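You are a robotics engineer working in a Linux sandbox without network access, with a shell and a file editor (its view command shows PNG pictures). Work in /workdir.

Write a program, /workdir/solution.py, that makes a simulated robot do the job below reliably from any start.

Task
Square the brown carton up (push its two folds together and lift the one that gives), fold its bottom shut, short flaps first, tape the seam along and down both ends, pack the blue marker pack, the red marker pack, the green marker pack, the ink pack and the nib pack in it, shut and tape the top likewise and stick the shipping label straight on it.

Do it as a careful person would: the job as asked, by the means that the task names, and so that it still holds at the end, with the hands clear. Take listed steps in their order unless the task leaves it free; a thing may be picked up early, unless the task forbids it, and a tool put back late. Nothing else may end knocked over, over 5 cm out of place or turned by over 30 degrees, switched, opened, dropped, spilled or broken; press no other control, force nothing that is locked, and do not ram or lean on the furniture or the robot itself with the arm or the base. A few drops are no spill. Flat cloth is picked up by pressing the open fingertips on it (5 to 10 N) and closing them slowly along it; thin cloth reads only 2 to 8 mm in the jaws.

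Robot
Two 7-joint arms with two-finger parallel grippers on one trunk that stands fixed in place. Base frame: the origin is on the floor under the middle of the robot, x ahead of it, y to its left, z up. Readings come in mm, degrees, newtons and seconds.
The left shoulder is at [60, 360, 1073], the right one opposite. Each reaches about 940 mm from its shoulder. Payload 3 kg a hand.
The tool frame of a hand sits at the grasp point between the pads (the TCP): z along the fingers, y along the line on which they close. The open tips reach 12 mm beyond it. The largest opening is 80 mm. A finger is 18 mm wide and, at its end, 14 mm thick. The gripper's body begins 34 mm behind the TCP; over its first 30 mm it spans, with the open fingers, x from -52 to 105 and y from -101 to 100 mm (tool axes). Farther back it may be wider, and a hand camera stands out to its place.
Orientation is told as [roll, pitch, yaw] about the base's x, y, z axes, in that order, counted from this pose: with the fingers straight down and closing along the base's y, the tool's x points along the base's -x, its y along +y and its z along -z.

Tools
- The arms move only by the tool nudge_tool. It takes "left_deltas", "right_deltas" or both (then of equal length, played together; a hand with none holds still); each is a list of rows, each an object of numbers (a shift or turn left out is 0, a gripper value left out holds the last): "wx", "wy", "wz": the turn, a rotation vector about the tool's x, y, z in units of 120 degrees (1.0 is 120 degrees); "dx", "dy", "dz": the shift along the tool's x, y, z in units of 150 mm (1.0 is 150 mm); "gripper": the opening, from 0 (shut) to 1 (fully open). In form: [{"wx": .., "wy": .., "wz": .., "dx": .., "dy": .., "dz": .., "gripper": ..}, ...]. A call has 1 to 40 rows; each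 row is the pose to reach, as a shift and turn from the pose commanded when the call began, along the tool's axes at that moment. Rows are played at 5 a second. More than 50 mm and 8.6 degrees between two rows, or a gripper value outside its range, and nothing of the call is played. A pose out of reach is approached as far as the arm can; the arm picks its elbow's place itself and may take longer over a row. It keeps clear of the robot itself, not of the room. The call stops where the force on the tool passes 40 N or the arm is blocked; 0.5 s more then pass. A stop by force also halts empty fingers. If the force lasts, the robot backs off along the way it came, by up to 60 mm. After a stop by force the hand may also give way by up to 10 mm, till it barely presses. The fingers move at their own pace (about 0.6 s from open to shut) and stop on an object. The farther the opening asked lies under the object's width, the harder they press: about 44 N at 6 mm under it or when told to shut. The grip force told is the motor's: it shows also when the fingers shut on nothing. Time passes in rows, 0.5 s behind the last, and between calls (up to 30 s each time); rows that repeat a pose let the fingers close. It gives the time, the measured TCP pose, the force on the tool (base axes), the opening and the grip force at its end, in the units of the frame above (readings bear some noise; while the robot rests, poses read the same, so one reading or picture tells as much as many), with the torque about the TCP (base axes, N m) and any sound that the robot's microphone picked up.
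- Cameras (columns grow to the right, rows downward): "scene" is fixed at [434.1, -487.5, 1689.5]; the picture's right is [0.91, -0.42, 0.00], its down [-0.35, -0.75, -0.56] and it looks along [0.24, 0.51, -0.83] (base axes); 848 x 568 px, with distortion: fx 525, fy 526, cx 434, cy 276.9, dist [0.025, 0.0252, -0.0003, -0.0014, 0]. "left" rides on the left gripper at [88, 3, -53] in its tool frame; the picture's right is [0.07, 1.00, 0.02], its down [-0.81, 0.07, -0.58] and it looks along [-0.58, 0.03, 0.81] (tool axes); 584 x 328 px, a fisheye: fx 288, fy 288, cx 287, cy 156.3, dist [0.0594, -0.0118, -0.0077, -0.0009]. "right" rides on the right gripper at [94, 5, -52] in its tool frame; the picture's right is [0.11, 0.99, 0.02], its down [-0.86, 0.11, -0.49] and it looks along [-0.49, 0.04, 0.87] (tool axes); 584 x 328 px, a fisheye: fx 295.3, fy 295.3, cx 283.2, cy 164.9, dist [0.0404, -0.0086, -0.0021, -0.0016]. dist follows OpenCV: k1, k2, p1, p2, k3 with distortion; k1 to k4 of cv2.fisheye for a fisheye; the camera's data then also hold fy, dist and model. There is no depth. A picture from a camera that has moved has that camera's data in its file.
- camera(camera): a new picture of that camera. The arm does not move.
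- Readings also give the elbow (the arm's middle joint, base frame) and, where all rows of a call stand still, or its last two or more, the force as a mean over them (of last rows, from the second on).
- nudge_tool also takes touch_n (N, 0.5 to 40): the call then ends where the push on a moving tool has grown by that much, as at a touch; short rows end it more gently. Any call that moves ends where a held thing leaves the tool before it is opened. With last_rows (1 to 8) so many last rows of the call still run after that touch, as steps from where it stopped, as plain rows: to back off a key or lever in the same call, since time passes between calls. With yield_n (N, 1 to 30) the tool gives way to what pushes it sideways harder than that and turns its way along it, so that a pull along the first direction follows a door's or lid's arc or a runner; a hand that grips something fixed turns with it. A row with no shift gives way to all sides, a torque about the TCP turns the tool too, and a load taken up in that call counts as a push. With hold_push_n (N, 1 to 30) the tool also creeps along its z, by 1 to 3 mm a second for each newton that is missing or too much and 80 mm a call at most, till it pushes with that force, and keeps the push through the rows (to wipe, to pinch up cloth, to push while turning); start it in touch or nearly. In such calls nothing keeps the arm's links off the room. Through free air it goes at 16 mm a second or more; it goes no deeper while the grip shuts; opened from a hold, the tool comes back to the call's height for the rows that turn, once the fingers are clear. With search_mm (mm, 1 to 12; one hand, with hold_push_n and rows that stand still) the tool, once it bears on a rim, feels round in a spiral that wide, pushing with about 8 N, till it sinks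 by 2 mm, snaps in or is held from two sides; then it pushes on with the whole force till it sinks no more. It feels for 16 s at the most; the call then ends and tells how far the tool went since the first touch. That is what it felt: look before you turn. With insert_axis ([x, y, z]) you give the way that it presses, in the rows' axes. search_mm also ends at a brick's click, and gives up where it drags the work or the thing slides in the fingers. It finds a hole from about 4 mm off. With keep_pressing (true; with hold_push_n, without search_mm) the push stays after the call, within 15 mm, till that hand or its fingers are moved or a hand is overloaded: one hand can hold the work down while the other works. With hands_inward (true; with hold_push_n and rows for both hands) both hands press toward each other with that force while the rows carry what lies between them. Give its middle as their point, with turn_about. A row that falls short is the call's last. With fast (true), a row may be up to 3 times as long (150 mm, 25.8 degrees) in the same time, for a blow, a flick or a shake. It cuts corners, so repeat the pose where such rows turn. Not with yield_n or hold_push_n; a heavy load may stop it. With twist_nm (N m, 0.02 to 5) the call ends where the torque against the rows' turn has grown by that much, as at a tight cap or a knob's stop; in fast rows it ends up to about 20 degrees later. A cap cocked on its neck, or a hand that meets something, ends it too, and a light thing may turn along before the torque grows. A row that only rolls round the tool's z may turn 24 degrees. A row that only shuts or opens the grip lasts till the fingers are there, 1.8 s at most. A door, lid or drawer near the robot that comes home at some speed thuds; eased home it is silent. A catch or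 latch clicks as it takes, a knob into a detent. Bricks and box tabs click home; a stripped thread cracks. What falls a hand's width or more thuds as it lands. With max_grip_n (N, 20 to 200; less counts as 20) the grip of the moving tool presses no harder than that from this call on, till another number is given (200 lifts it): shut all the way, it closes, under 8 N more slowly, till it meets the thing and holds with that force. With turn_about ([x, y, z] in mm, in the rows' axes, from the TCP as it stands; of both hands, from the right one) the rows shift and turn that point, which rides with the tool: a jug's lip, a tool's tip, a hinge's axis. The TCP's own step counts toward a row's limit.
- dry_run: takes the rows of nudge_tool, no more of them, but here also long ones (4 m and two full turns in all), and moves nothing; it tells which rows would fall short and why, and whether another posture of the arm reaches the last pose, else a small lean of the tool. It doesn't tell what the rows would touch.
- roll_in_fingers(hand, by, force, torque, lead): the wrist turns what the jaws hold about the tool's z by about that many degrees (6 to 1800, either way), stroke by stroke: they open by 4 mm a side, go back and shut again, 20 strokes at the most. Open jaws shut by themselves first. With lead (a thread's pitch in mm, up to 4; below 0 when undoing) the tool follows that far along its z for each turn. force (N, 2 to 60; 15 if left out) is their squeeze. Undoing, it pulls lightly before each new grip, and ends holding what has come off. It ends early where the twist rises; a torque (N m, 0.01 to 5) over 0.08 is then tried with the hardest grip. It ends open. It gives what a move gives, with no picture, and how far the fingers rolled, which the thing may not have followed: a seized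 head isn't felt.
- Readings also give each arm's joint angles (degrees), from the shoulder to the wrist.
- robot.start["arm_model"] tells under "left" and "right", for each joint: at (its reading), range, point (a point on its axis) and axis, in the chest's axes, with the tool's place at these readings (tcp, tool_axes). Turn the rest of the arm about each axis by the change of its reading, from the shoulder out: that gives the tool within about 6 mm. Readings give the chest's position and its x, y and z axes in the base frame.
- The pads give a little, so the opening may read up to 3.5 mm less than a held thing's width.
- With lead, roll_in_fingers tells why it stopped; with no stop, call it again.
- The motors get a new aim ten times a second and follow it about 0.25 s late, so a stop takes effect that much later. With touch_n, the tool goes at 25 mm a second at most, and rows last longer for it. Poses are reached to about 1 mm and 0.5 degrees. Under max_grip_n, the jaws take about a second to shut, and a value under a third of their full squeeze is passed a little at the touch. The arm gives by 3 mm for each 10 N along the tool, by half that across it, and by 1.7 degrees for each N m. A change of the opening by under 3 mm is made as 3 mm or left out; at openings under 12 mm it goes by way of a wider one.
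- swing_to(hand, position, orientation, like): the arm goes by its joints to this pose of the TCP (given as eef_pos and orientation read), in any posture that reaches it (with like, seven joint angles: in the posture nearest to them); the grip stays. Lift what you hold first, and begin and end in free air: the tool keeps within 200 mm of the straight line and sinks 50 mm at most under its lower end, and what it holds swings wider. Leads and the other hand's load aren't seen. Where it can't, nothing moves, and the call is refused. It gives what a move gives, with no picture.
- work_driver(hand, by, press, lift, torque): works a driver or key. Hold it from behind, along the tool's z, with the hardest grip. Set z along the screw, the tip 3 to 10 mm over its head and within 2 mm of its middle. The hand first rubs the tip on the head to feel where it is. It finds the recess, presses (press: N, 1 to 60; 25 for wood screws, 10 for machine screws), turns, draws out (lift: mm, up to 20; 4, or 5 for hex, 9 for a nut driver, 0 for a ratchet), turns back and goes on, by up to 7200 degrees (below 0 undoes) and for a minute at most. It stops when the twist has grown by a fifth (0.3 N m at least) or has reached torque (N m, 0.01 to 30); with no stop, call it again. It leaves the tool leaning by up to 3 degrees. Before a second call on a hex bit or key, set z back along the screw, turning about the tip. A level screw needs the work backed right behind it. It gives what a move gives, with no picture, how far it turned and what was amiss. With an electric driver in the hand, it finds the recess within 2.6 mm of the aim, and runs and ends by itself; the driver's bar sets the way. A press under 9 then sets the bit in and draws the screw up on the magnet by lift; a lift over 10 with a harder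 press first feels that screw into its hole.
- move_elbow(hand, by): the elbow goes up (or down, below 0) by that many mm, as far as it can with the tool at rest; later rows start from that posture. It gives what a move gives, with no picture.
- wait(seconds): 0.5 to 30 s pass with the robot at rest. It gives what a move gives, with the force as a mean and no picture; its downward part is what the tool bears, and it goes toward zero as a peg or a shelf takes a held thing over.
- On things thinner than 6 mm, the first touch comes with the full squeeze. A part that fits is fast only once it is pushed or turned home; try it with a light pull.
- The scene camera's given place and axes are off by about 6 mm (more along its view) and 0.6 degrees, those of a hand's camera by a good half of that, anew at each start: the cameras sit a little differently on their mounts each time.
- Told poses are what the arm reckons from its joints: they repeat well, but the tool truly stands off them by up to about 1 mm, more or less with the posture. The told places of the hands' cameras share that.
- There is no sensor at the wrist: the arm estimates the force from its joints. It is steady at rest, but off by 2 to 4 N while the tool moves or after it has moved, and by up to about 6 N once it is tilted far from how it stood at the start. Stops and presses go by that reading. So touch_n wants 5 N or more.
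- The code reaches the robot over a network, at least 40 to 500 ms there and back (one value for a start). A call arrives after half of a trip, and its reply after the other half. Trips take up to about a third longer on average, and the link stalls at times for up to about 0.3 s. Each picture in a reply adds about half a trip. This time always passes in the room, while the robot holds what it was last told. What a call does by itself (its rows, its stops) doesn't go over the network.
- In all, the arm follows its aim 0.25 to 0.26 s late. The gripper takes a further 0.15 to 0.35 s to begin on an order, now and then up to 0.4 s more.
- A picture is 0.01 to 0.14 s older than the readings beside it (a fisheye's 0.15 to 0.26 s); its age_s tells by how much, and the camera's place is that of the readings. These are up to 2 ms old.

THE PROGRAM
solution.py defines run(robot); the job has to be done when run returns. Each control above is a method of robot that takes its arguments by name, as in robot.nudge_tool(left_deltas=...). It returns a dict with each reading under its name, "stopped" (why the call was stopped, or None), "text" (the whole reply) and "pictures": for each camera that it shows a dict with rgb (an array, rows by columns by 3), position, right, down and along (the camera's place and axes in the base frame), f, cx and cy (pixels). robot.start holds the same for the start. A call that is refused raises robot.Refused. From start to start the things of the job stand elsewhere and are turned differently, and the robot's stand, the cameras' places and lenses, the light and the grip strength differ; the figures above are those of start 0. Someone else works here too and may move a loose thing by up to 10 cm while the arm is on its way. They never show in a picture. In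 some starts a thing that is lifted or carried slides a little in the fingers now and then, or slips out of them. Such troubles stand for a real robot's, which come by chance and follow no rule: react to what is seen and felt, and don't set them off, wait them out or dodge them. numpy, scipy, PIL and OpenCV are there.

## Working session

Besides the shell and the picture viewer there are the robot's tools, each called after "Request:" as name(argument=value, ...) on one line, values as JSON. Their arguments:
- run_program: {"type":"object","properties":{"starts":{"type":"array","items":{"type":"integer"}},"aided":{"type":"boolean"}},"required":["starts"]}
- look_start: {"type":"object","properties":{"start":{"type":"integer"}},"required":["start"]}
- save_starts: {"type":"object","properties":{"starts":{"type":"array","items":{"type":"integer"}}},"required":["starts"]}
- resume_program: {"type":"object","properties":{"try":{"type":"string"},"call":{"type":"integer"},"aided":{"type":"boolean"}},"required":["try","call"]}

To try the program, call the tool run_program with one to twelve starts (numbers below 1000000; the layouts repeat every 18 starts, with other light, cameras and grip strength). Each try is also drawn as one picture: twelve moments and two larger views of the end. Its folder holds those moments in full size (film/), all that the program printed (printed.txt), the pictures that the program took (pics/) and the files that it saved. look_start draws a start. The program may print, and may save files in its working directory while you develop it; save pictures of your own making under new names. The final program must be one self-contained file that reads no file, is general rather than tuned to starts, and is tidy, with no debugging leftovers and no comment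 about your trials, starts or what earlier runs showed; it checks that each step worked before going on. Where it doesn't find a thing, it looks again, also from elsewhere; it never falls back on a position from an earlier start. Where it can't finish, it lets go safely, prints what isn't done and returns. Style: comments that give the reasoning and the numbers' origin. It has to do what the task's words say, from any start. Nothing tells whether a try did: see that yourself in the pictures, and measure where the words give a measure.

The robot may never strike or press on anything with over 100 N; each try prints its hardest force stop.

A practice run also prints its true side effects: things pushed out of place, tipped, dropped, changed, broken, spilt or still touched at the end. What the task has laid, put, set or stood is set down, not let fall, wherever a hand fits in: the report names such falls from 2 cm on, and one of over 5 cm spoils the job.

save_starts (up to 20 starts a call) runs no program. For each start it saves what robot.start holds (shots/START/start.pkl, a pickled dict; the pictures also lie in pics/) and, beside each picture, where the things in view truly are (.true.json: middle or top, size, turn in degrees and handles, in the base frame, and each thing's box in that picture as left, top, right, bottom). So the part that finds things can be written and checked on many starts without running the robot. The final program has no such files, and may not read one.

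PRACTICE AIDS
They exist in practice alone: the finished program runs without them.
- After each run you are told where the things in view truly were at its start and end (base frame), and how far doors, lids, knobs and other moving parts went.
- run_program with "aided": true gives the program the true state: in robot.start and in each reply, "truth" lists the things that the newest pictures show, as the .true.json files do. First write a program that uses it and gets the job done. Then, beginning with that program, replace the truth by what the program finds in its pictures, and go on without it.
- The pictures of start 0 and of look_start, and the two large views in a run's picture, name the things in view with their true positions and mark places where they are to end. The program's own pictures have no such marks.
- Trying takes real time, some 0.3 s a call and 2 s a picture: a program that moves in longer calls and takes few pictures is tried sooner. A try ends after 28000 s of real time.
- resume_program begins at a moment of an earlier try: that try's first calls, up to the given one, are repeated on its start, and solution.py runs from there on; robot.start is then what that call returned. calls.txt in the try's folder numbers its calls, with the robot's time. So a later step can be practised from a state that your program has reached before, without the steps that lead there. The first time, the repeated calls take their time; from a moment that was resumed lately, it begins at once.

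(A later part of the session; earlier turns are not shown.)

Request:
run_program(starts=[210,211,212,213,214,215,216,217,5004,70013], aided=false)

```text
start 210: the program ran to its end; ended at 1622 s after 880 calls; force stops 0; side effects: none; picture: runs/112_start210/film.png
truly, at the start (base frame, mm): brown carton middle [661.0, 133.0, 746.0], turned -86.0 degrees; marker pack middle [753.0, 382.0, 756.0], turned 70.0 degrees; brown carton inside top [617.0, 130.0, 823.0], turned -86.0 degrees; marker pack middle [585.0, 426.0, 756.0], turned 69.0 degrees; marker pack middle [672.0, 425.0, 756.0], turned -99.0 degrees; ink pack middle [823.0, 225.0, 765.0], turned -84.0 degrees; nib pack middle [860.0, 462.0, 765.0], turned -77.0 degrees; shipping label middle [772.0, -357.0, 819.0], turned -113.0 degrees; brown carton back bottom flap middle [583.0, -23.0, 755.0], turned to 0.0 degrees (shut 90.0, open 0.0); brown carton right bottom flap middle [589.0, -57.0, 749.0], turned to -0.0 degrees (shut 90.0, open 0.0); brown carton back wall middle [672.0, -17.0, 755.0], turned to 178.0 degrees (shut 90.0, open 0.0); brown carton right wall middle [674.0, -52.0, 749.0], turned to 2.0 degrees (shut 90.0, open 0.0); brown carton back top flap middle [760.0, -11.0, 755.0], turned to 0.0 degrees (shut 90.0, open 0.0); brown carton front bottom flap middle [573.0, 127.0, 746.0], turned to 0.0 degrees (shut 90.0, open 0.0); red tape gun middle [711.0, -193.0, 773.0], turned 6.0 degrees; brown carton left bottom flap middle [574.0, 162.0, 753.0], turned to 0.0 degrees (shut 90.0, open 0.0)
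truly, at the end (base frame, mm): brown carton middle [648.0, -42.0, 797.0], turned 165.0 degrees; shipping label middle [658.0, -2.0, 849.0], turned -106.0 degrees; brown carton right top flap middle [597.0, 52.0, 844.0], turned to 89.9 degrees (shut 90.0, open 0.0)
truly, parts that move: brown carton back bottom flap turns from 90 (shut) to 0 (open) degrees: 0 at the start, -2.2 to 90.3 on the way, 90 at the end; brown carton right bottom flap turns from 90 (shut) to 0 (open) degrees: -0 at the start, -0 to 107.2 on the way, 89.7 at the end; brown carton back wall turns from 90 (shut) to 0 (open) degrees: 178 at the start, 45 to 178 on the way, 90.1 at the end; brown carton right wall turns from 90 (shut) to 0 (open) degrees: 2 at the start, 2 to 135 on the way, 89.9 at the end; brown carton back top flap turns from 90 (shut) to 0 (open) degrees: 0 at the start, -105.6 to 90.3 on the way, 90.2 at the end; brown carton front bottom flap turns from 90 (shut) to 0 (open) degrees: 0 at the start, -0.7 to 90.3 on the way, 90 at the end; brown carton left bottom flap turns from 90 (shut) to 0 (open) degrees: 0 at the start, 0 to 110.6 on the way, 89.7 at the end; brown carton left wall turns from 90 (shut) to 0 (open) degrees: 2 at the start, 2 to 135 on the way, 89.9 at the end
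taping the bottom: the tape was not cut
packing the red marker pack: the fingers missed the red marker pack
packing the ink pack: the arm stopped (stopped in row 2 (left hand): the held thing left the tool; the commanded pose is now the measured one)
packing the ink pack: the arm stopped (stopped in row 4 (left hand): the held thing left the tool; the commanded pose is now the measured one)

start 211: the program ran to its end; ended at 1499 s after 780 calls; force stops 0; side effects: none; picture: runs/112_start211/film.png
truly, at the start (base frame, mm): brown carton middle [665.0, 105.0, 733.0], turned -71.0 degrees; marker pack middle [777.0, 362.0, 742.0], turned 91.0 degrees; brown carton inside top [623.0, 90.0, 810.0], turned -71.0 degrees; marker pack middle [700.0, 341.0, 742.0], turned -83.0 degrees; marker pack middle [622.0, 376.0, 742.0], turned 94.0 degrees; ink pack middle [940.0, 374.0, 750.0], turned -127.0 degrees; nib pack middle [845.0, 386.0, 750.0], turned -80.0 degrees; shipping label middle [762.0, -413.0, 807.0], turned -93.0 degrees; brown carton back bottom flap middle [629.0, -66.0, 742.0], turned to 0.0 degrees (shut 90.0, open 0.0); brown carton front bottom flap middle [581.0, 76.0, 733.0], turned to 0.0 degrees (shut 90.0, open 0.0); brown carton back wall middle [713.0, -37.0, 742.0], turned to 178.0 degrees (shut 90.0, open 0.0); brown carton left bottom flap middle [573.0, 110.0, 740.0], turned to 0.0 degrees (shut 90.0, open 0.0); brown carton left wall middle [653.0, 138.0, 740.0], turned to 2.0 degrees (shut 90.0, open 0.0); red tape gun middle [732.0, -240.0, 761.0], turned 41.0 degrees; brown carton back top flap middle [797.0, -9.0, 742.0], turned to 0.0 degrees (shut 90.0, open 0.0); brown carton front top flap middle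 [749.0, 133.0, 733.0], turned to 0.0 degrees (shut 90.0, open 0.0)
truly, at the end (base frame, mm): brown carton middle [661.0, -52.0, 784.0], turned 165.0 degrees; shipping label middle [671.0, -10.0, 837.0], turned -106.0 degrees
truly, parts that move: brown carton back bottom flap turns from 90 (shut) to 0 (open) degrees: 0 at the start, -2.3 to 90.3 on the way, 90 at the end; brown carton front bottom flap turns from 90 (shut) to 0 (open) degrees: 0 at the start, -0.4 to 90.3 on the way, 90 at the end; brown carton back wall turns from 90 (shut) to 0 (open) degrees: 178 at the start, 45 to 178 on the way, 90.1 at the end; brown carton left bottom flap turns from 90 (shut) to 0 (open) degrees: 0 at the start, 0 to 108.7 on the way, 89.7 at the end; brown carton left wall turns from 90 (shut) to 0 (open) degrees: 2 at the start, 2 to 135 on the way, 89.9 at the end; brown carton back top flap turns from 90 (shut) to 0 (open) degrees: 0 at the start, -103.6 to 90.3 on the way, 90.2 at the end; brown carton front top flap turns from 90 (shut) to 0 (open) degrees: 0 at the start, -102.1 to 90.3 on the way, 90.2 at the end; brown carton left top flap turns from 90 (shut) to 0 (open) degrees: 0 at the start, -5.8 to 102.2 on the way, 89.9 at the end
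packing the green marker pack: the arm stopped (stopped in row 6 (left hand): the force on the tool changed by as much as was asked; the commanded pose now lies on the row's line, as far along as the tool got)

start 212: the program ran to its end; ended at 1265 s after 674 calls; force stops 0; side effects: none; picture: runs/112_start212/film.png
truly, at the start (base frame, mm): brown carton middle [678.0, 77.0, 734.0], turned -78.0 degrees; marker pack middle [602.0, 330.0, 742.0], turned -88.0 degrees; brown carton inside top [634.0, 68.0, 810.0], turned -78.0 degrees; marker pack middle [686.0, 344.0, 742.0], turned -101.0 degrees; marker pack middle [770.0, 336.0, 742.0], turned -88.0 degrees; ink pack middle [886.0, 407.0, 751.0], turned -91.0 degrees; nib pack middle [883.0, 297.0, 751.0], turned -86.0 degrees; shipping label middle [789.0, -407.0, 807.0], turned -91.0 degrees; brown carton back bottom flap middle [622.0, -88.0, 743.0], turned to 0.0 degrees (shut 90.0, open 0.0); brown carton back wall middle [709.0, -69.0, 743.0], turned to 178.0 degrees (shut 90.0, open 0.0); brown carton front bottom flap middle [591.0, 59.0, 734.0], turned to 0.0 degrees (shut 90.0, open 0.0); red tape gun middle [715.0, -269.0, 761.0], turned 10.0 degrees; brown carton left bottom flap middle [587.0, 94.0, 740.0], turned to 0.0 degrees (shut 90.0, open 0.0); brown carton back top flap middle [796.0, -51.0, 743.0], turned to 0.0 degrees (shut 90.0, open 0.0); brown carton left wall middle [670.0, 112.0, 740.0], turned to 2.0 degrees (shut 90.0, open 0.0); brown carton front top flap middle [765.0, 96.0, 734.0], turned to 0.0 degrees (shut 90.0, open 0.0)
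truly, at the end (base frame, mm): brown carton middle [651.0, -102.0, 784.0], turned 165.0 degrees; shipping label middle [660.0, -60.0, 837.0], turned -106.0 degrees
truly, parts that move: brown carton back bottom flap turns from 90 (shut) to 0 (open) degrees: 0 at the start, -2.3 to 90.1 on the way, 90 at the end; brown carton back wall turns from 90 (shut) to 0 (open) degrees: 178 at the start, 45 to 178 on the way, 90.2 at the end; brown carton front bottom flap turns from 90 (shut) to 0 (open) degrees: 0 at the start, -0.4 to 90 on the way, 90 at the end; brown carton left bottom flap turns from 90 (shut) to 0 (open) degrees: 0 at the start, 0 to 108.2 on the way, 89.7 at the end; brown carton back top flap turns from 90 (shut) to 0 (open) degrees: 0 at the start, -103.8 to 90.3 on the way, 90.2 at the end; brown carton left wall turns from 90 (shut) to 0 (open) degrees: 2 at the start, 2 to 135 on the way, 89.8 at the end; brown carton front top flap turns from 90 (shut) to 0 (open) degrees: 0 at the start, -101.1 to 90.3 on the way, 90.2 at the end; brown carton left top flap turns from 90 (shut) to 0 (open) degrees: 0 at the start, -5.8 to 104.3 on the way, 89.9 at the end
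packing the red marker pack: the arm stopped (stopped in row 6 (left hand): the held thing left the tool; the commanded pose is now the measured one)

start 213: the program ran to its end; ended at 1151 s after 624 calls; force stops 0; side effects: none; picture: runs/112_start213/film.png
truly, at the start (base frame, mm): brown carton middle [671.0, -29.0, 736.0], turned -89.0 degrees; marker pack middle [611.0, 265.0, 746.0], turned -92.0 degrees; brown carton inside top [627.0, -29.0, 813.0], turned -89.0 degrees; marker pack middle [695.0, 205.0, 746.0], turned -83.0 degrees; marker pack middle [767.0, 248.0, 746.0], turned -87.0 degrees; ink pack middle [890.0, 299.0, 756.0], turned -84.0 degrees; nib pack middle [872.0, 117.0, 756.0], turned -65.0 degrees; shipping label middle [733.0, -499.0, 810.0], turned -97.0 degrees; red tape gun middle [667.0, -356.0, 764.0], turned 0.0 degrees; brown carton back bottom flap middle [584.0, -180.0, 745.0], turned to 0.0 degrees (shut 90.0, open 0.0); brown carton back wall middle [673.0, -179.0, 745.0], turned to 178.0 degrees (shut 90.0, open 0.0); brown carton back top flap middle [762.0, -177.0, 745.0], turned to 0.0 degrees (shut 90.0, open 0.0); brown carton left bottom flap middle [586.0, 5.0, 743.0], turned to 0.0 degrees (shut 90.0, open 0.0); brown carton left wall middle [671.0, 6.0, 743.0], turned to 2.0 degrees (shut 90.0, open 0.0); brown carton front bottom flap middle [583.0, -30.0, 736.0], turned to 0.0 degrees (shut 90.0, open 0.0); label feeder middle [759.0, -502.0, 772.0], turned -97.0 degrees
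truly, at the end (base frame, mm): brown carton middle [630.0, -164.0, 861.0], turned -15.0 degrees; marker pack middle [611.0, 265.0, 746.0], turned -92.0 degrees; brown carton inside top [650.0, -90.0, 906.0], turned -15.0 degrees; marker pack middle [695.0, 205.0, 746.0], turned -83.0 degrees; marker pack middle [767.0, 248.0, 746.0], turned -87.0 degrees; ink pack middle [890.0, 299.0, 756.0], turned -84.0 degrees; nib pack middle [872.0, 117.0, 756.0], turned -65.0 degrees; shipping label middle [733.0, -499.0, 810.0], turned -97.0 degrees; brown carton front bottom flap middle [640.0, -127.0, 912.0], turned to 90.2 degrees (shut 90.0, open 0.0); brown carton left bottom flap middle [579.0, -71.0, 908.0], turned to 89.9 degrees (shut 90.0, open 0.0); red tape gun middle [709.0, -376.0, 762.0], turned 160.0 degrees; brown carton left wall middle [542.0, -60.0, 861.0], turned to 89.9 degrees (shut 90.0, open 0.0); brown carton front top flap middle [630.0, -164.0, 772.0], turned to 0.7 degrees (shut 90.0, open 0.0); brown carton right bottom flap middle [721.0, -109.0, 908.0], turned to 90.0 degrees (shut 90.0, open 0.0); brown carton back bottom flap middle [660.0, -52.0, 912.0], turned to 90.3 degrees (shut 90.0, open 0.0)
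truly, parts that move: brown carton back bottom flap turns from 90 (shut) to 0 (open) degrees: 0 at the start, -2.3 to 90.3 on the way, 90.3 at the end; brown carton back wall turns from 90 (shut) to 0 (open) degrees: 178 at the start, 45 to 178 on the way, 90.1 at the end; brown carton back top flap turns from 90 (shut) to 0 (open) degrees: 0 at the start, 0 to 1.7 on the way, 0.9 at the end; brown carton left bottom flap turns from 90 (shut) to 0 (open) degrees: 0 at the start, 0 to 108.1 on the way, 89.9 at the end; brown carton left wall turns from 90 (shut) to 0 (open) degrees: 2 at the start, 2 to 135 on the way, 89.9 at the end; brown carton front bottom flap turns from 90 (shut) to 0 (open) degrees: 0 at the start, -1.2 to 90.3 on the way, 90.2 at the end; brown carton left top flap turns from 90 (shut) to 0 (open) degrees: 0 at the start, 0 to 0 on the way, 0 at the end; brown carton front top flap turns from 90 (shut) to 0 (open) degrees: 0 at the start, 0 to 1.1 on the way, 0.7 at the end
taping the bottom: the arm stopped (stopped in row 25 (right hand): the held thing left the tool; the commanded pose is now the measured one)
taping the bottom: the arm stopped (stopped in row 5 (right hand): the held thing left the tool; the commanded pose is now the measured one)
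taping the bottom: there is no room to take the tape gun up
taping the bottom: there is no room to take the tape gun up
taping the bottom: there is no room to take the tape gun up
taping the bottom: there is no room to take the tape gun up
not done: taping the bottom, tipping the carton, standing the carton on its bottom, folding the long top flaps out, packing the blue marker pack, packing the red marker pack, packing the green marker pack, packing the ink pack, packing the nib pack, folding the short top flaps, folding the long top flaps, turning the top seam to the robot, taping the top, sliding the tape gun to where it lay, laying the label on, pressing the label down, taking the hands away

start 214: the program ran to its end; ended at 1452 s after 666 calls; force stops 0; side effects: none; picture: runs/112_start214/film.png
truly, at the start (base frame, mm): brown carton middle [708.0, 71.0, 745.0], turned -94.0 degrees; marker pack middle [623.0, 334.0, 755.0], turned -76.0 degrees; brown carton inside top [663.0, 74.0, 822.0], turned -94.0 degrees; marker pack middle [702.0, 348.0, 755.0], turned -85.0 degrees; marker pack middle [805.0, 325.0, 755.0], turned -84.0 degrees; ink pack middle [871.0, 333.0, 764.0], turned -82.0 degrees; nib pack middle [890.0, 216.0, 764.0], turned -73.0 degrees; shipping label middle [793.0, -410.0, 819.0], turned -92.0 degrees; brown carton back bottom flap middle [609.0, -73.0, 754.0], turned to 0.0 degrees (shut 90.0, open 0.0); brown carton back wall middle [698.0, -79.0, 754.0], turned to 178.0 degrees (shut 90.0, open 0.0); red tape gun middle [702.0, -266.0, 773.0], turned 3.0 degrees; brown carton back top flap middle [787.0, -84.0, 754.0], turned to 0.0 degrees (shut 90.0, open 0.0); brown carton front bottom flap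 middle [619.0, 77.0, 745.0], turned to 0.0 degrees (shut 90.0, open 0.0); brown carton left bottom flap middle [625.0, 111.0, 752.0], turned to 0.0 degrees (shut 90.0, open 0.0); brown carton left wall middle [710.0, 106.0, 752.0], turned to 2.0 degrees (shut 90.0, open 0.0); brown carton front top flap middle [796.0, 65.0, 745.0], turned to 0.0 degrees (shut 90.0, open 0.0)
truly, at the end (base frame, mm): brown carton middle [650.0, -101.0, 796.0], turned 165.0 degrees; shipping label middle [660.0, -59.0, 849.0], turned -105.0 degrees; red tape gun middle [711.0, -265.0, 773.0], turned 3.0 degrees
truly, parts that move: brown carton back bottom flap turns from 90 (shut) to 0 (open) degrees: 0 at the start, -2.2 to 90.3 on the way, 90 at the end; brown carton back wall turns from 90 (shut) to 0 (open) degrees: 178 at the start, 45 to 178 on the way, 90.1 at the end; brown carton back top flap turns from 90 (shut) to 0 (open) degrees: 0 at the start, -104.2 to 90.3 on the way, 90.2 at the end; brown carton front bottom flap turns from 90 (shut) to 0 (open) degrees: 0 at the start, -1.4 to 90.3 on the way, 90 at the end; brown carton left bottom flap turns from 90 (shut) to 0 (open) degrees: 0 at the start, 0 to 109.1 on the way, 89.7 at the end; brown carton left wall turns from 90 (shut) to 0 (open) degrees: 2 at the start, 2 to 135 on the way, 89.9 at the end; brown carton front top flap turns from 90 (shut) to 0 (open) degrees: 0 at the start, -101.6 to 90.3 on the way, 90.2 at the end; brown carton left top flap turns from 90 (shut) to 0 (open) degrees: 0 at the start, -5.9 to 101.4 on the way, 89.9 at the end

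start 215: the program ran to its end; ended at 1480 s after 669 calls; force stops 0; side effects: none; picture: runs/112_start215/film.png
truly, at the start (base frame, mm): brown carton middle [703.0, -10.0, 743.0], turned -85.0 degrees; marker pack middle [619.0, 241.0, 753.0], turned -99.0 degrees; brown carton inside top [658.0, -14.0, 820.0], turned -85.0 degrees; marker pack middle [705.0, 218.0, 753.0], turned -98.0 degrees; marker pack middle [791.0, 224.0, 753.0], turned -91.0 degrees; ink pack middle [903.0, 302.0, 763.0], turned -102.0 degrees; nib pack middle [886.0, 149.0, 763.0], turned -87.0 degrees; shipping label middle [732.0, -498.0, 816.0], turned -97.0 degrees; brown carton back bottom flap middle [628.0, -167.0, 752.0], turned to 0.0 degrees (shut 90.0, open 0.0); brown carton back wall middle [716.0, -159.0, 752.0], turned to 178.0 degrees (shut 90.0, open 0.0); brown carton left bottom flap middle [615.0, 17.0, 749.0], turned to 0.0 degrees (shut 90.0, open 0.0); brown carton back top flap middle [805.0, -151.0, 752.0], turned to 0.0 degrees (shut 90.0, open 0.0); red tape gun middle [668.0, -348.0, 770.0], turned 6.0 degrees; brown carton front bottom flap middle [614.0, -18.0, 743.0], turned to 0.0 degrees (shut 90.0, open 0.0); brown carton left wall middle [699.0, 25.0, 749.0], turned to 2.0 degrees (shut 90.0, open 0.0); brown carton front top flap middle [791.0, -2.0, 743.0], turned to 0.0 degrees (shut 90.0, open 0.0)
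truly, at the end (base frame, mm): brown carton middle [633.0, -160.0, 793.0], turned 165.0 degrees; shipping label middle [642.0, -119.0, 846.0], turned -105.0 degrees; red tape gun middle [673.0, -349.0, 770.0], turned 5.0 degrees; brown carton front top flap middle [643.0, -123.0, 844.0], turned to 90.2 degrees (shut 90.0, open 0.0); brown carton right top flap middle [582.0, -67.0, 840.0], turned to 89.9 degrees (shut 90.0, open 0.0); label feeder middle [758.0, -501.0, 779.0], turned -97.0 degrees
truly, parts that move: brown carton back bottom flap turns from 90 (shut) to 0 (open) degrees: 0 at the start, -2.3 to 90.1 on the way, 89.9 at the end; brown carton back wall turns from 90 (shut) to 0 (open) degrees: 178 at the start, 45 to 178 on the way, 90.2 at the end; brown carton left bottom flap turns from 90 (shut) to 0 (open) degrees: 0 at the start, 0 to 107.3 on the way, 89.7 at the end; brown carton back top flap turns from 90 (shut) to 0 (open) degrees: 0 at the start, -103.7 to 90.3 on the way, 90.2 at the end; brown carton front bottom flap turns from 90 (shut) to 0 (open) degrees: 0 at the start, -1.5 to 90 on the way, 90 at the end; brown carton left wall turns from 90 (shut) to 0 (open) degrees: 2 at the start, 2 to 135 on the way, 89.8 at the end; brown carton front top flap turns from 90 (shut) to 0 (open) degrees: 0 at the start, -101.4 to 90.3 on the way, 90.2 at the end; brown carton left top flap turns from 90 (shut) to 0 (open) degrees: 0 at the start, -5.7 to 102.2 on the way, 89.9 at the end

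start 216: the program ran to its end; ended at 1425 s after 769 calls; force stops 0; side effects: none; picture: runs/112_start216/film.png
truly, at the start (base frame, mm): brown carton middle [667.0, 127.0, 743.0], turned -62.0 degrees; marker pack middle [638.0, 406.0, 752.0], turned -70.0 degrees; brown carton inside top [628.0, 106.0, 820.0], turned -62.0 degrees; marker pack middle [549.0, 363.0, 752.0], turned -93.0 degrees; marker pack middle [722.0, 403.0, 752.0], turned -70.0 degrees; ink pack middle [799.0, 436.0, 761.0], turned -86.0 degrees; nib pack middle [852.0, 363.0, 761.0], turned -100.0 degrees; shipping label middle [788.0, -369.0, 817.0], turned -114.0 degrees; brown carton back bottom flap middle [660.0, -47.0, 752.0], turned to 0.0 degrees (shut 90.0, open 0.0); red tape gun middle [733.0, -207.0, 770.0], turned -11.0 degrees; brown carton back wall middle [738.0, -5.0, 752.0], turned to 178.0 degrees (shut 90.0, open 0.0); brown carton back top flap middle [816.0, 37.0, 752.0], turned to 0.0 degrees (shut 90.0, open 0.0); brown carton front bottom flap middle [589.0, 85.0, 743.0], turned to 0.0 degrees (shut 90.0, open 0.0); brown carton left bottom flap middle [576.0, 118.0, 750.0], turned to 0.0 degrees (shut 90.0, open 0.0); label feeder middle [812.0, -380.0, 779.0], turned -114.0 degrees; brown carton left wall middle [651.0, 158.0, 750.0], turned to 2.0 degrees (shut 90.0, open 0.0)
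truly, at the end (base frame, mm): brown carton middle [649.0, -52.0, 794.0], turned 165.0 degrees; shipping label middle [659.0, -10.0, 846.0], turned -106.0 degrees
truly, parts that move: brown carton back bottom flap turns from 90 (shut) to 0 (open) degrees: 0 at the start, -2.1 to 90.3 on the way, 90 at the end; brown carton back wall turns from 90 (shut) to 0 (open) degrees: 178 at the start, 45 to 178 on the way, 90.1 at the end; brown carton back top flap turns from 90 (shut) to 0 (open) degrees: 0 at the start, -103.2 to 90.3 on the way, 90.2 at the end; brown carton front bottom flap turns from 90 (shut) to 0 (open) degrees: 0 at the start, -1.2 to 90.3 on the way, 90 at the end; brown carton left bottom flap turns from 90 (shut) to 0 (open) degrees: 0 at the start, 0 to 107.3 on the way, 89.7 at the end; brown carton left wall turns from 90 (shut) to 0 (open) degrees: 2 at the start, 2 to 135 on the way, 89.9 at the end; brown carton left top flap turns from 90 (shut) to 0 (open) degrees: 0 at the start, -5.8 to 103.4 on the way, 89.9 at the end; brown carton front top flap turns from 90 (shut) to 0 (open) degrees: 0 at the start, -101.6 to 90.3 on the way, 90.2 at the end
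squaring the carton up: the fingers missed the folds
taping the top: the arm stopped (stopped in row 5 (right hand): the held thing left the tool; the commanded pose is now the measured one)

start 217: the program ran to its end; ended at 1381 s after 745 calls; force stops 0; side effects: none; picture: runs/112_start217/film.png
truly, at the start (base frame, mm): marker pack middle [773.0, 241.0, 749.0], turned -73.0 degrees; brown carton inside top [643.0, 36.0, 816.0], turned -105.0 degrees; marker pack middle [596.0, 239.0, 749.0], turned -88.0 degrees; marker pack middle [694.0, 231.0, 749.0], turned -78.0 degrees; ink pack middle [849.0, 294.0, 757.0], turned -80.0 degrees; nib pack middle [858.0, 188.0, 757.0], turned -76.0 degrees; shipping label middle [806.0, -481.0, 813.0], turned -89.0 degrees; brown carton back bottom flap middle [560.0, -97.0, 749.0], turned to 0.0 degrees (shut 90.0, open 0.0); brown carton right bottom flap middle [555.0, -132.0, 742.0], turned to -0.0 degrees (shut 90.0, open 0.0); brown carton back wall middle [646.0, -121.0, 749.0], turned to 178.0 degrees (shut 90.0, open 0.0); brown carton right wall middle [637.0, -155.0, 742.0], turned to 2.0 degrees (shut 90.0, open 0.0); brown carton front bottom flap middle [600.0, 47.0, 740.0], turned to 0.0 degrees (shut 90.0, open 0.0); brown carton back top flap middle [732.0, -144.0, 749.0], turned to 0.0 degrees (shut 90.0, open 0.0); brown carton right top flap middle [719.0, -177.0, 742.0], turned to -0.0 degrees (shut 90.0, open 0.0); brown carton left bottom flap middle [613.0, 80.0, 746.0], turned to 0.0 degrees (shut 90.0, open 0.0); brown carton left wall middle [695.0, 58.0, 746.0], turned to 2.0 degrees (shut 90.0, open 0.0)
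truly, at the end (base frame, mm): brown carton middle [650.0, -140.0, 790.0], turned 165.0 degrees; shipping label middle [660.0, -99.0, 843.0], turned -106.0 degrees; brown carton front top flap middle [661.0, -103.0, 841.0], turned to 90.2 degrees (shut 90.0, open 0.0)
truly, parts that move: brown carton back bottom flap turns from 90 (shut) to 0 (open) degrees: 0 at the start, -2.3 to 90.3 on the way, 90 at the end; brown carton right bottom flap turns from 90 (shut) to 0 (open) degrees: -0 at the start, -0 to 109.3 on the way, 89.7 at the end; brown carton back wall turns from 90 (shut) to 0 (open) degrees: 178 at the start, 45 to 178 on the way, 90.1 at the end; brown carton right wall turns from 90 (shut) to 0 (open) degrees: 2 at the start, 2 to 135 on the way, 89.9 at the end; brown carton front bottom flap turns from 90 (shut) to 0 (open) degrees: 0 at the start, -1.2 to 90.2 on the way, 90 at the end; brown carton back top flap turns from 90 (shut) to 0 (open) degrees: 0 at the start, -105.9 to 90.3 on the way, 90.2 at the end; brown carton right top flap turns from 90 (shut) to 0 (open) degrees: -0 at the start, -0 to 102 on the way, 89.9 at the end; brown carton left bottom flap turns from 90 (shut) to 0 (open) degrees: 0 at the start, 0 to 107.7 on the way, 89.7 at the end
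packing the blue marker pack: the arm stopped (stopped in row 5 (left hand): the held thing left the tool; the commanded pose is now the measured one)
packing the blue marker pack: the fingers missed the blue marker pack

start 5004: the program ran to its end; ended at 1279 s after 703 calls; force stops 0; side effects: none; picture: runs/112_start5004/film.png
truly, at the start (base frame, mm): brown carton middle [667.0, 127.0, 743.0], turned -62.0 degrees; marker pack middle [638.0, 406.0, 752.0], turned -70.0 degrees; brown carton inside top [628.0, 106.0, 820.0], turned -62.0 degrees; marker pack middle [549.0, 363.0, 752.0], turned -93.0 degrees; marker pack middle [722.0, 403.0, 752.0], turned -70.0 degrees; ink pack middle [799.0, 436.0, 761.0], turned -86.0 degrees; nib pack middle [852.0, 363.0, 761.0], turned -100.0 degrees; shipping label middle [788.0, -369.0, 817.0], turned -114.0 degrees; brown carton back bottom flap middle [660.0, -47.0, 752.0], turned to 0.0 degrees (shut 90.0, open 0.0); brown carton front bottom flap middle [589.0, 85.0, 743.0], turned to 0.0 degrees (shut 90.0, open 0.0); brown carton left bottom flap middle [576.0, 118.0, 750.0], turned to 0.0 degrees (shut 90.0, open 0.0); brown carton back wall middle [738.0, -5.0, 752.0], turned to 178.0 degrees (shut 90.0, open 0.0); brown carton left wall middle [651.0, 158.0, 750.0], turned to 2.0 degrees (shut 90.0, open 0.0); red tape gun middle [733.0, -207.0, 770.0], turned -11.0 degrees; brown carton back top flap middle [816.0, 37.0, 752.0], turned to 0.0 degrees (shut 90.0, open 0.0)
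truly, at the end (base frame, mm): brown carton middle [650.0, -49.0, 794.0], turned 165.0 degrees; shipping label middle [660.0, -9.0, 846.0], turned -106.0 degrees
truly, parts that move: brown carton back bottom flap turns from 90 (shut) to 0 (open) degrees: 0 at the start, -2.3 to 90.3 on the way, 90 at the end; brown carton front bottom flap turns from 90 (shut) to 0 (open) degrees: 0 at the start, -1.1 to 90.3 on the way, 90 at the end; brown carton left bottom flap turns from 90 (shut) to 0 (open) degrees: 0 at the start, 0 to 109 on the way, 89.7 at the end; brown carton back wall turns from 90 (shut) to 0 (open) degrees: 178 at the start, 45 to 178 on the way, 90.1 at the end; brown carton left wall turns from 90 (shut) to 0 (open) degrees: 2 at the start, 2 to 135 on the way, 89.9 at the end; brown carton back top flap turns from 90 (shut) to 0 (open) degrees: 0 at the start, -104 to 90.3 on the way, 90.2 at the end; brown carton left top flap turns from 90 (shut) to 0 (open) degrees: 0 at the start, -5.7 to 102.9 on the way, 89.9 at the end; brown carton front top flap turns from 90 (shut) to 0 (open) degrees: 0 at the start, -101 to 90.3 on the way, 90.2 at the end
packing the nib pack: the arm stopped (stopped in row 5 (left hand): the held thing left the tool; the commanded pose is now the measured one)

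start 70013: the program ran to its end; ended at 1418 s after 637 calls; force stops 0; side effects: none; picture: runs/112_start70013/film.png
truly, at the start (base frame, mm): marker pack middle [566.0, 394.0, 747.0], turned -75.0 degrees; brown carton inside top [676.0, 152.0, 814.0], turned -91.0 degrees; marker pack middle [656.0, 381.0, 747.0], turned -65.0 degrees; marker pack middle [742.0, 391.0, 747.0], turned -65.0 degrees; ink pack middle [817.0, 465.0, 756.0], turned -73.0 degrees; nib pack middle [842.0, 364.0, 756.0], turned -78.0 degrees; shipping label middle [829.0, -339.0, 811.0], turned -86.0 degrees; brown carton back bottom flap middle [629.0, 3.0, 746.0], turned to 0.0 degrees (shut 90.0, open 0.0); brown carton right bottom flap middle [632.0, -32.0, 740.0], turned to -0.0 degrees (shut 90.0, open 0.0); brown carton back wall middle [717.0, 1.0, 746.0], turned to 178.0 degrees (shut 90.0, open 0.0); brown carton right wall middle [717.0, -34.0, 740.0], turned to 2.0 degrees (shut 90.0, open 0.0); brown carton front bottom flap middle [632.0, 153.0, 737.0], turned to 0.0 degrees (shut 90.0, open 0.0); red tape gun middle [719.0, -207.0, 765.0], turned 5.0 degrees; brown carton left bottom flap middle [637.0, 188.0, 744.0], turned to 0.0 degrees (shut 90.0, open 0.0); brown carton right top flap middle [802.0, -36.0, 740.0], turned to -0.0 degrees (shut 90.0, open 0.0); brown carton back top flap middle [806.0, -1.0, 746.0], turned to 0.0 degrees (shut 90.0, open 0.0)
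truly, at the end (base frame, mm): brown carton middle [660.0, -52.0, 788.0], turned 165.0 degrees; shipping label middle [669.0, -11.0, 841.0], turned -106.0 degrees
truly, parts that move: brown carton back bottom flap turns from 90 (shut) to 0 (open) degrees: 0 at the start, -2.2 to 90.3 on the way, 90 at the end; brown carton right bottom flap turns from 90 (shut) to 0 (open) degrees: -0 at the start, -0 to 107.3 on the way, 89.7 at the end; brown carton back wall turns from 90 (shut) to 0 (open) degrees: 178 at the start, 45 to 178 on the way, 90.1 at the end; brown carton right wall turns from 90 (shut) to 0 (open) degrees: 2 at the start, 2 to 135 on the way, 89.9 at the end; brown carton front bottom flap turns from 90 (shut) to 0 (open) degrees: 0 at the start, -0.9 to 90.3 on the way, 90 at the end; brown carton left bottom flap turns from 90 (shut) to 0 (open) degrees: 0 at the start, 0 to 108.4 on the way, 89.7 at the end; brown carton right top flap turns from 90 (shut) to 0 (open) degrees: -0 at the start, -0 to 103 on the way, 89.9 at the end; brown carton back top flap turns from 90 (shut) to 0 (open) degrees: 0 at the start, -104.7 to 90.3 on the way, 90.2 at the end
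```

```bash
cd /workdir/dev; python3 chk.py 112 210 211 212 214 215 216 217 5004 70013
```

```text
(no output)
```

View /workdir/tmp/c0.png

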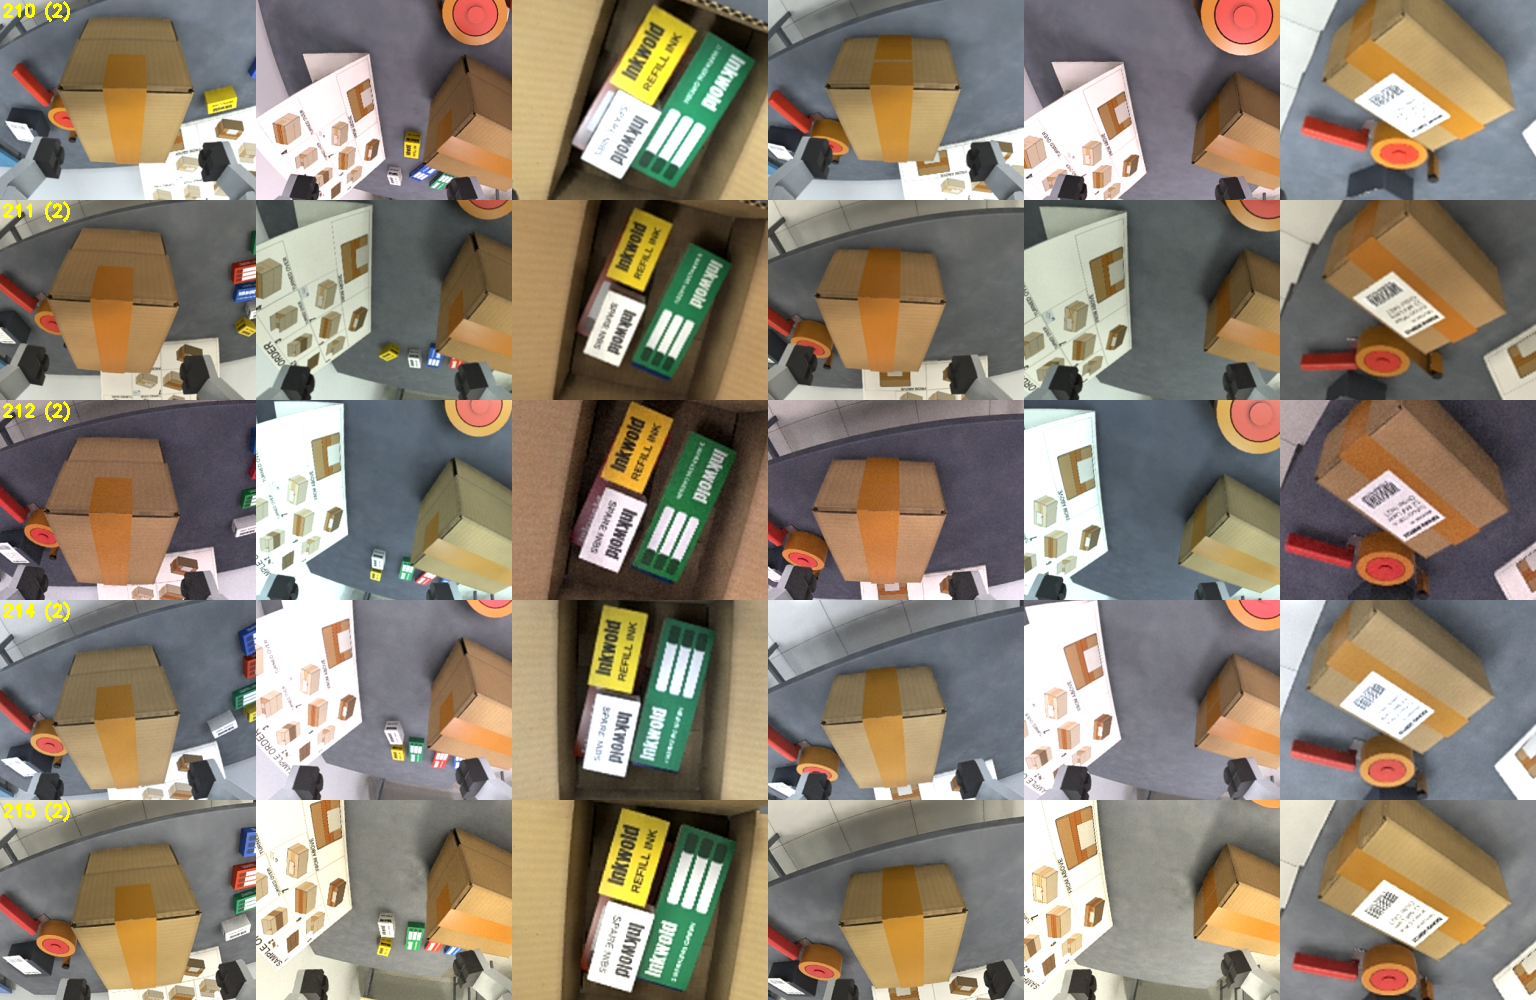

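View /workdir/tmp/c1.png

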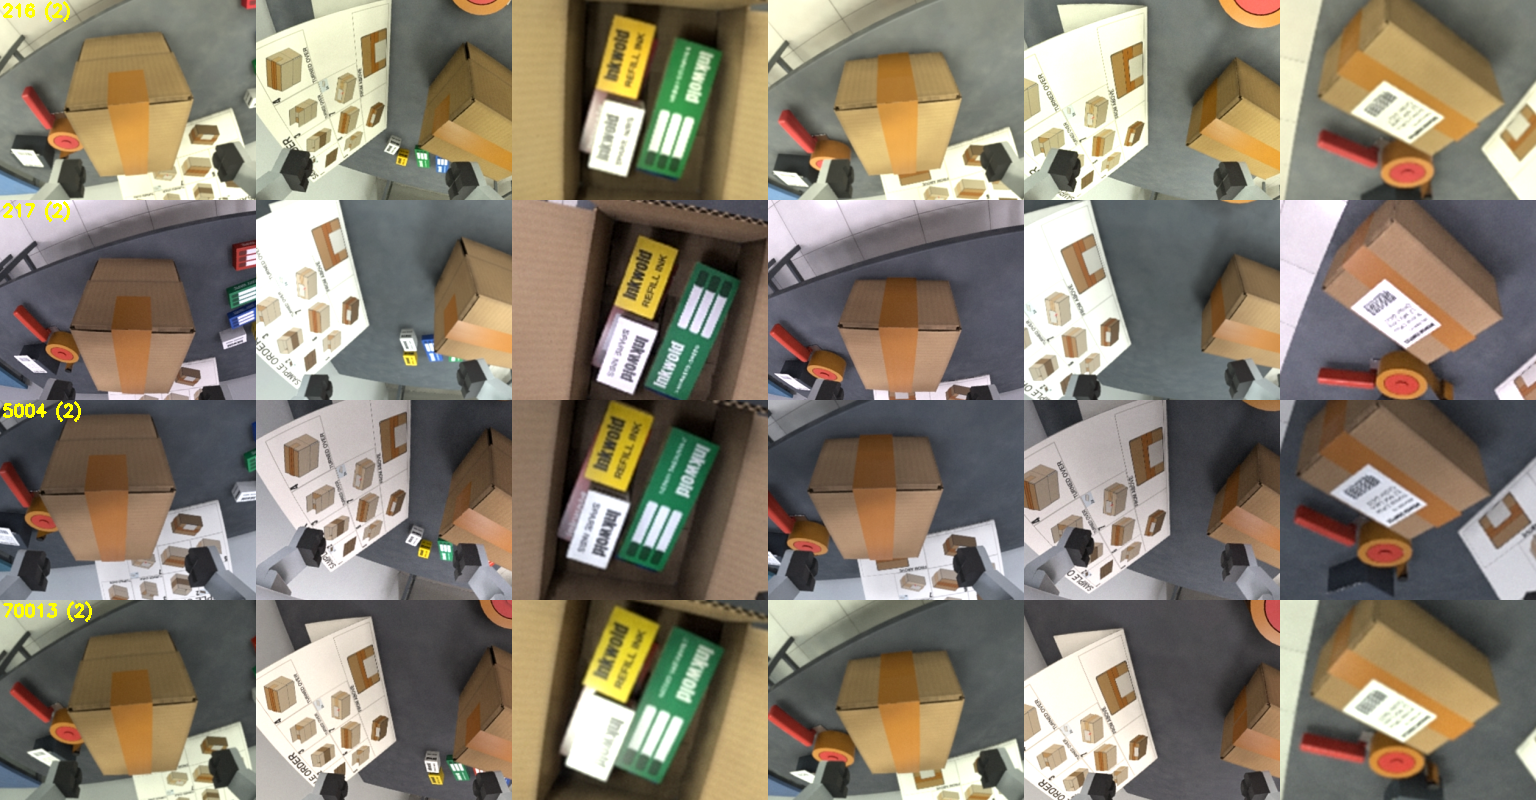

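View /workdir/runs/112_start213/film.png

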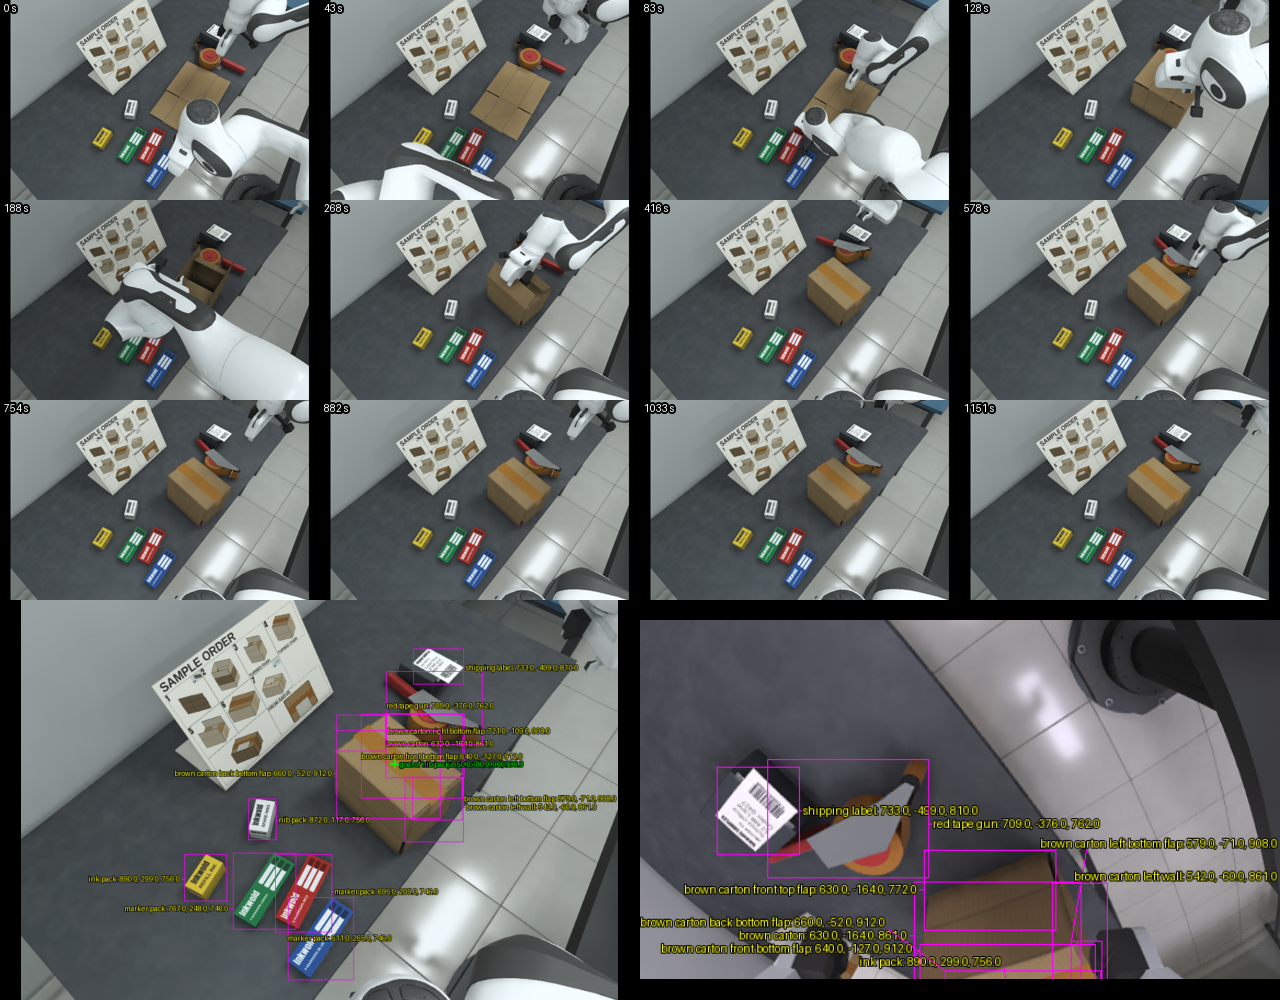

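```bash
cd /workdir/dev; python3 build.py && python3 smoke.py
```

```text
== end call=633 t=0 real=18
```

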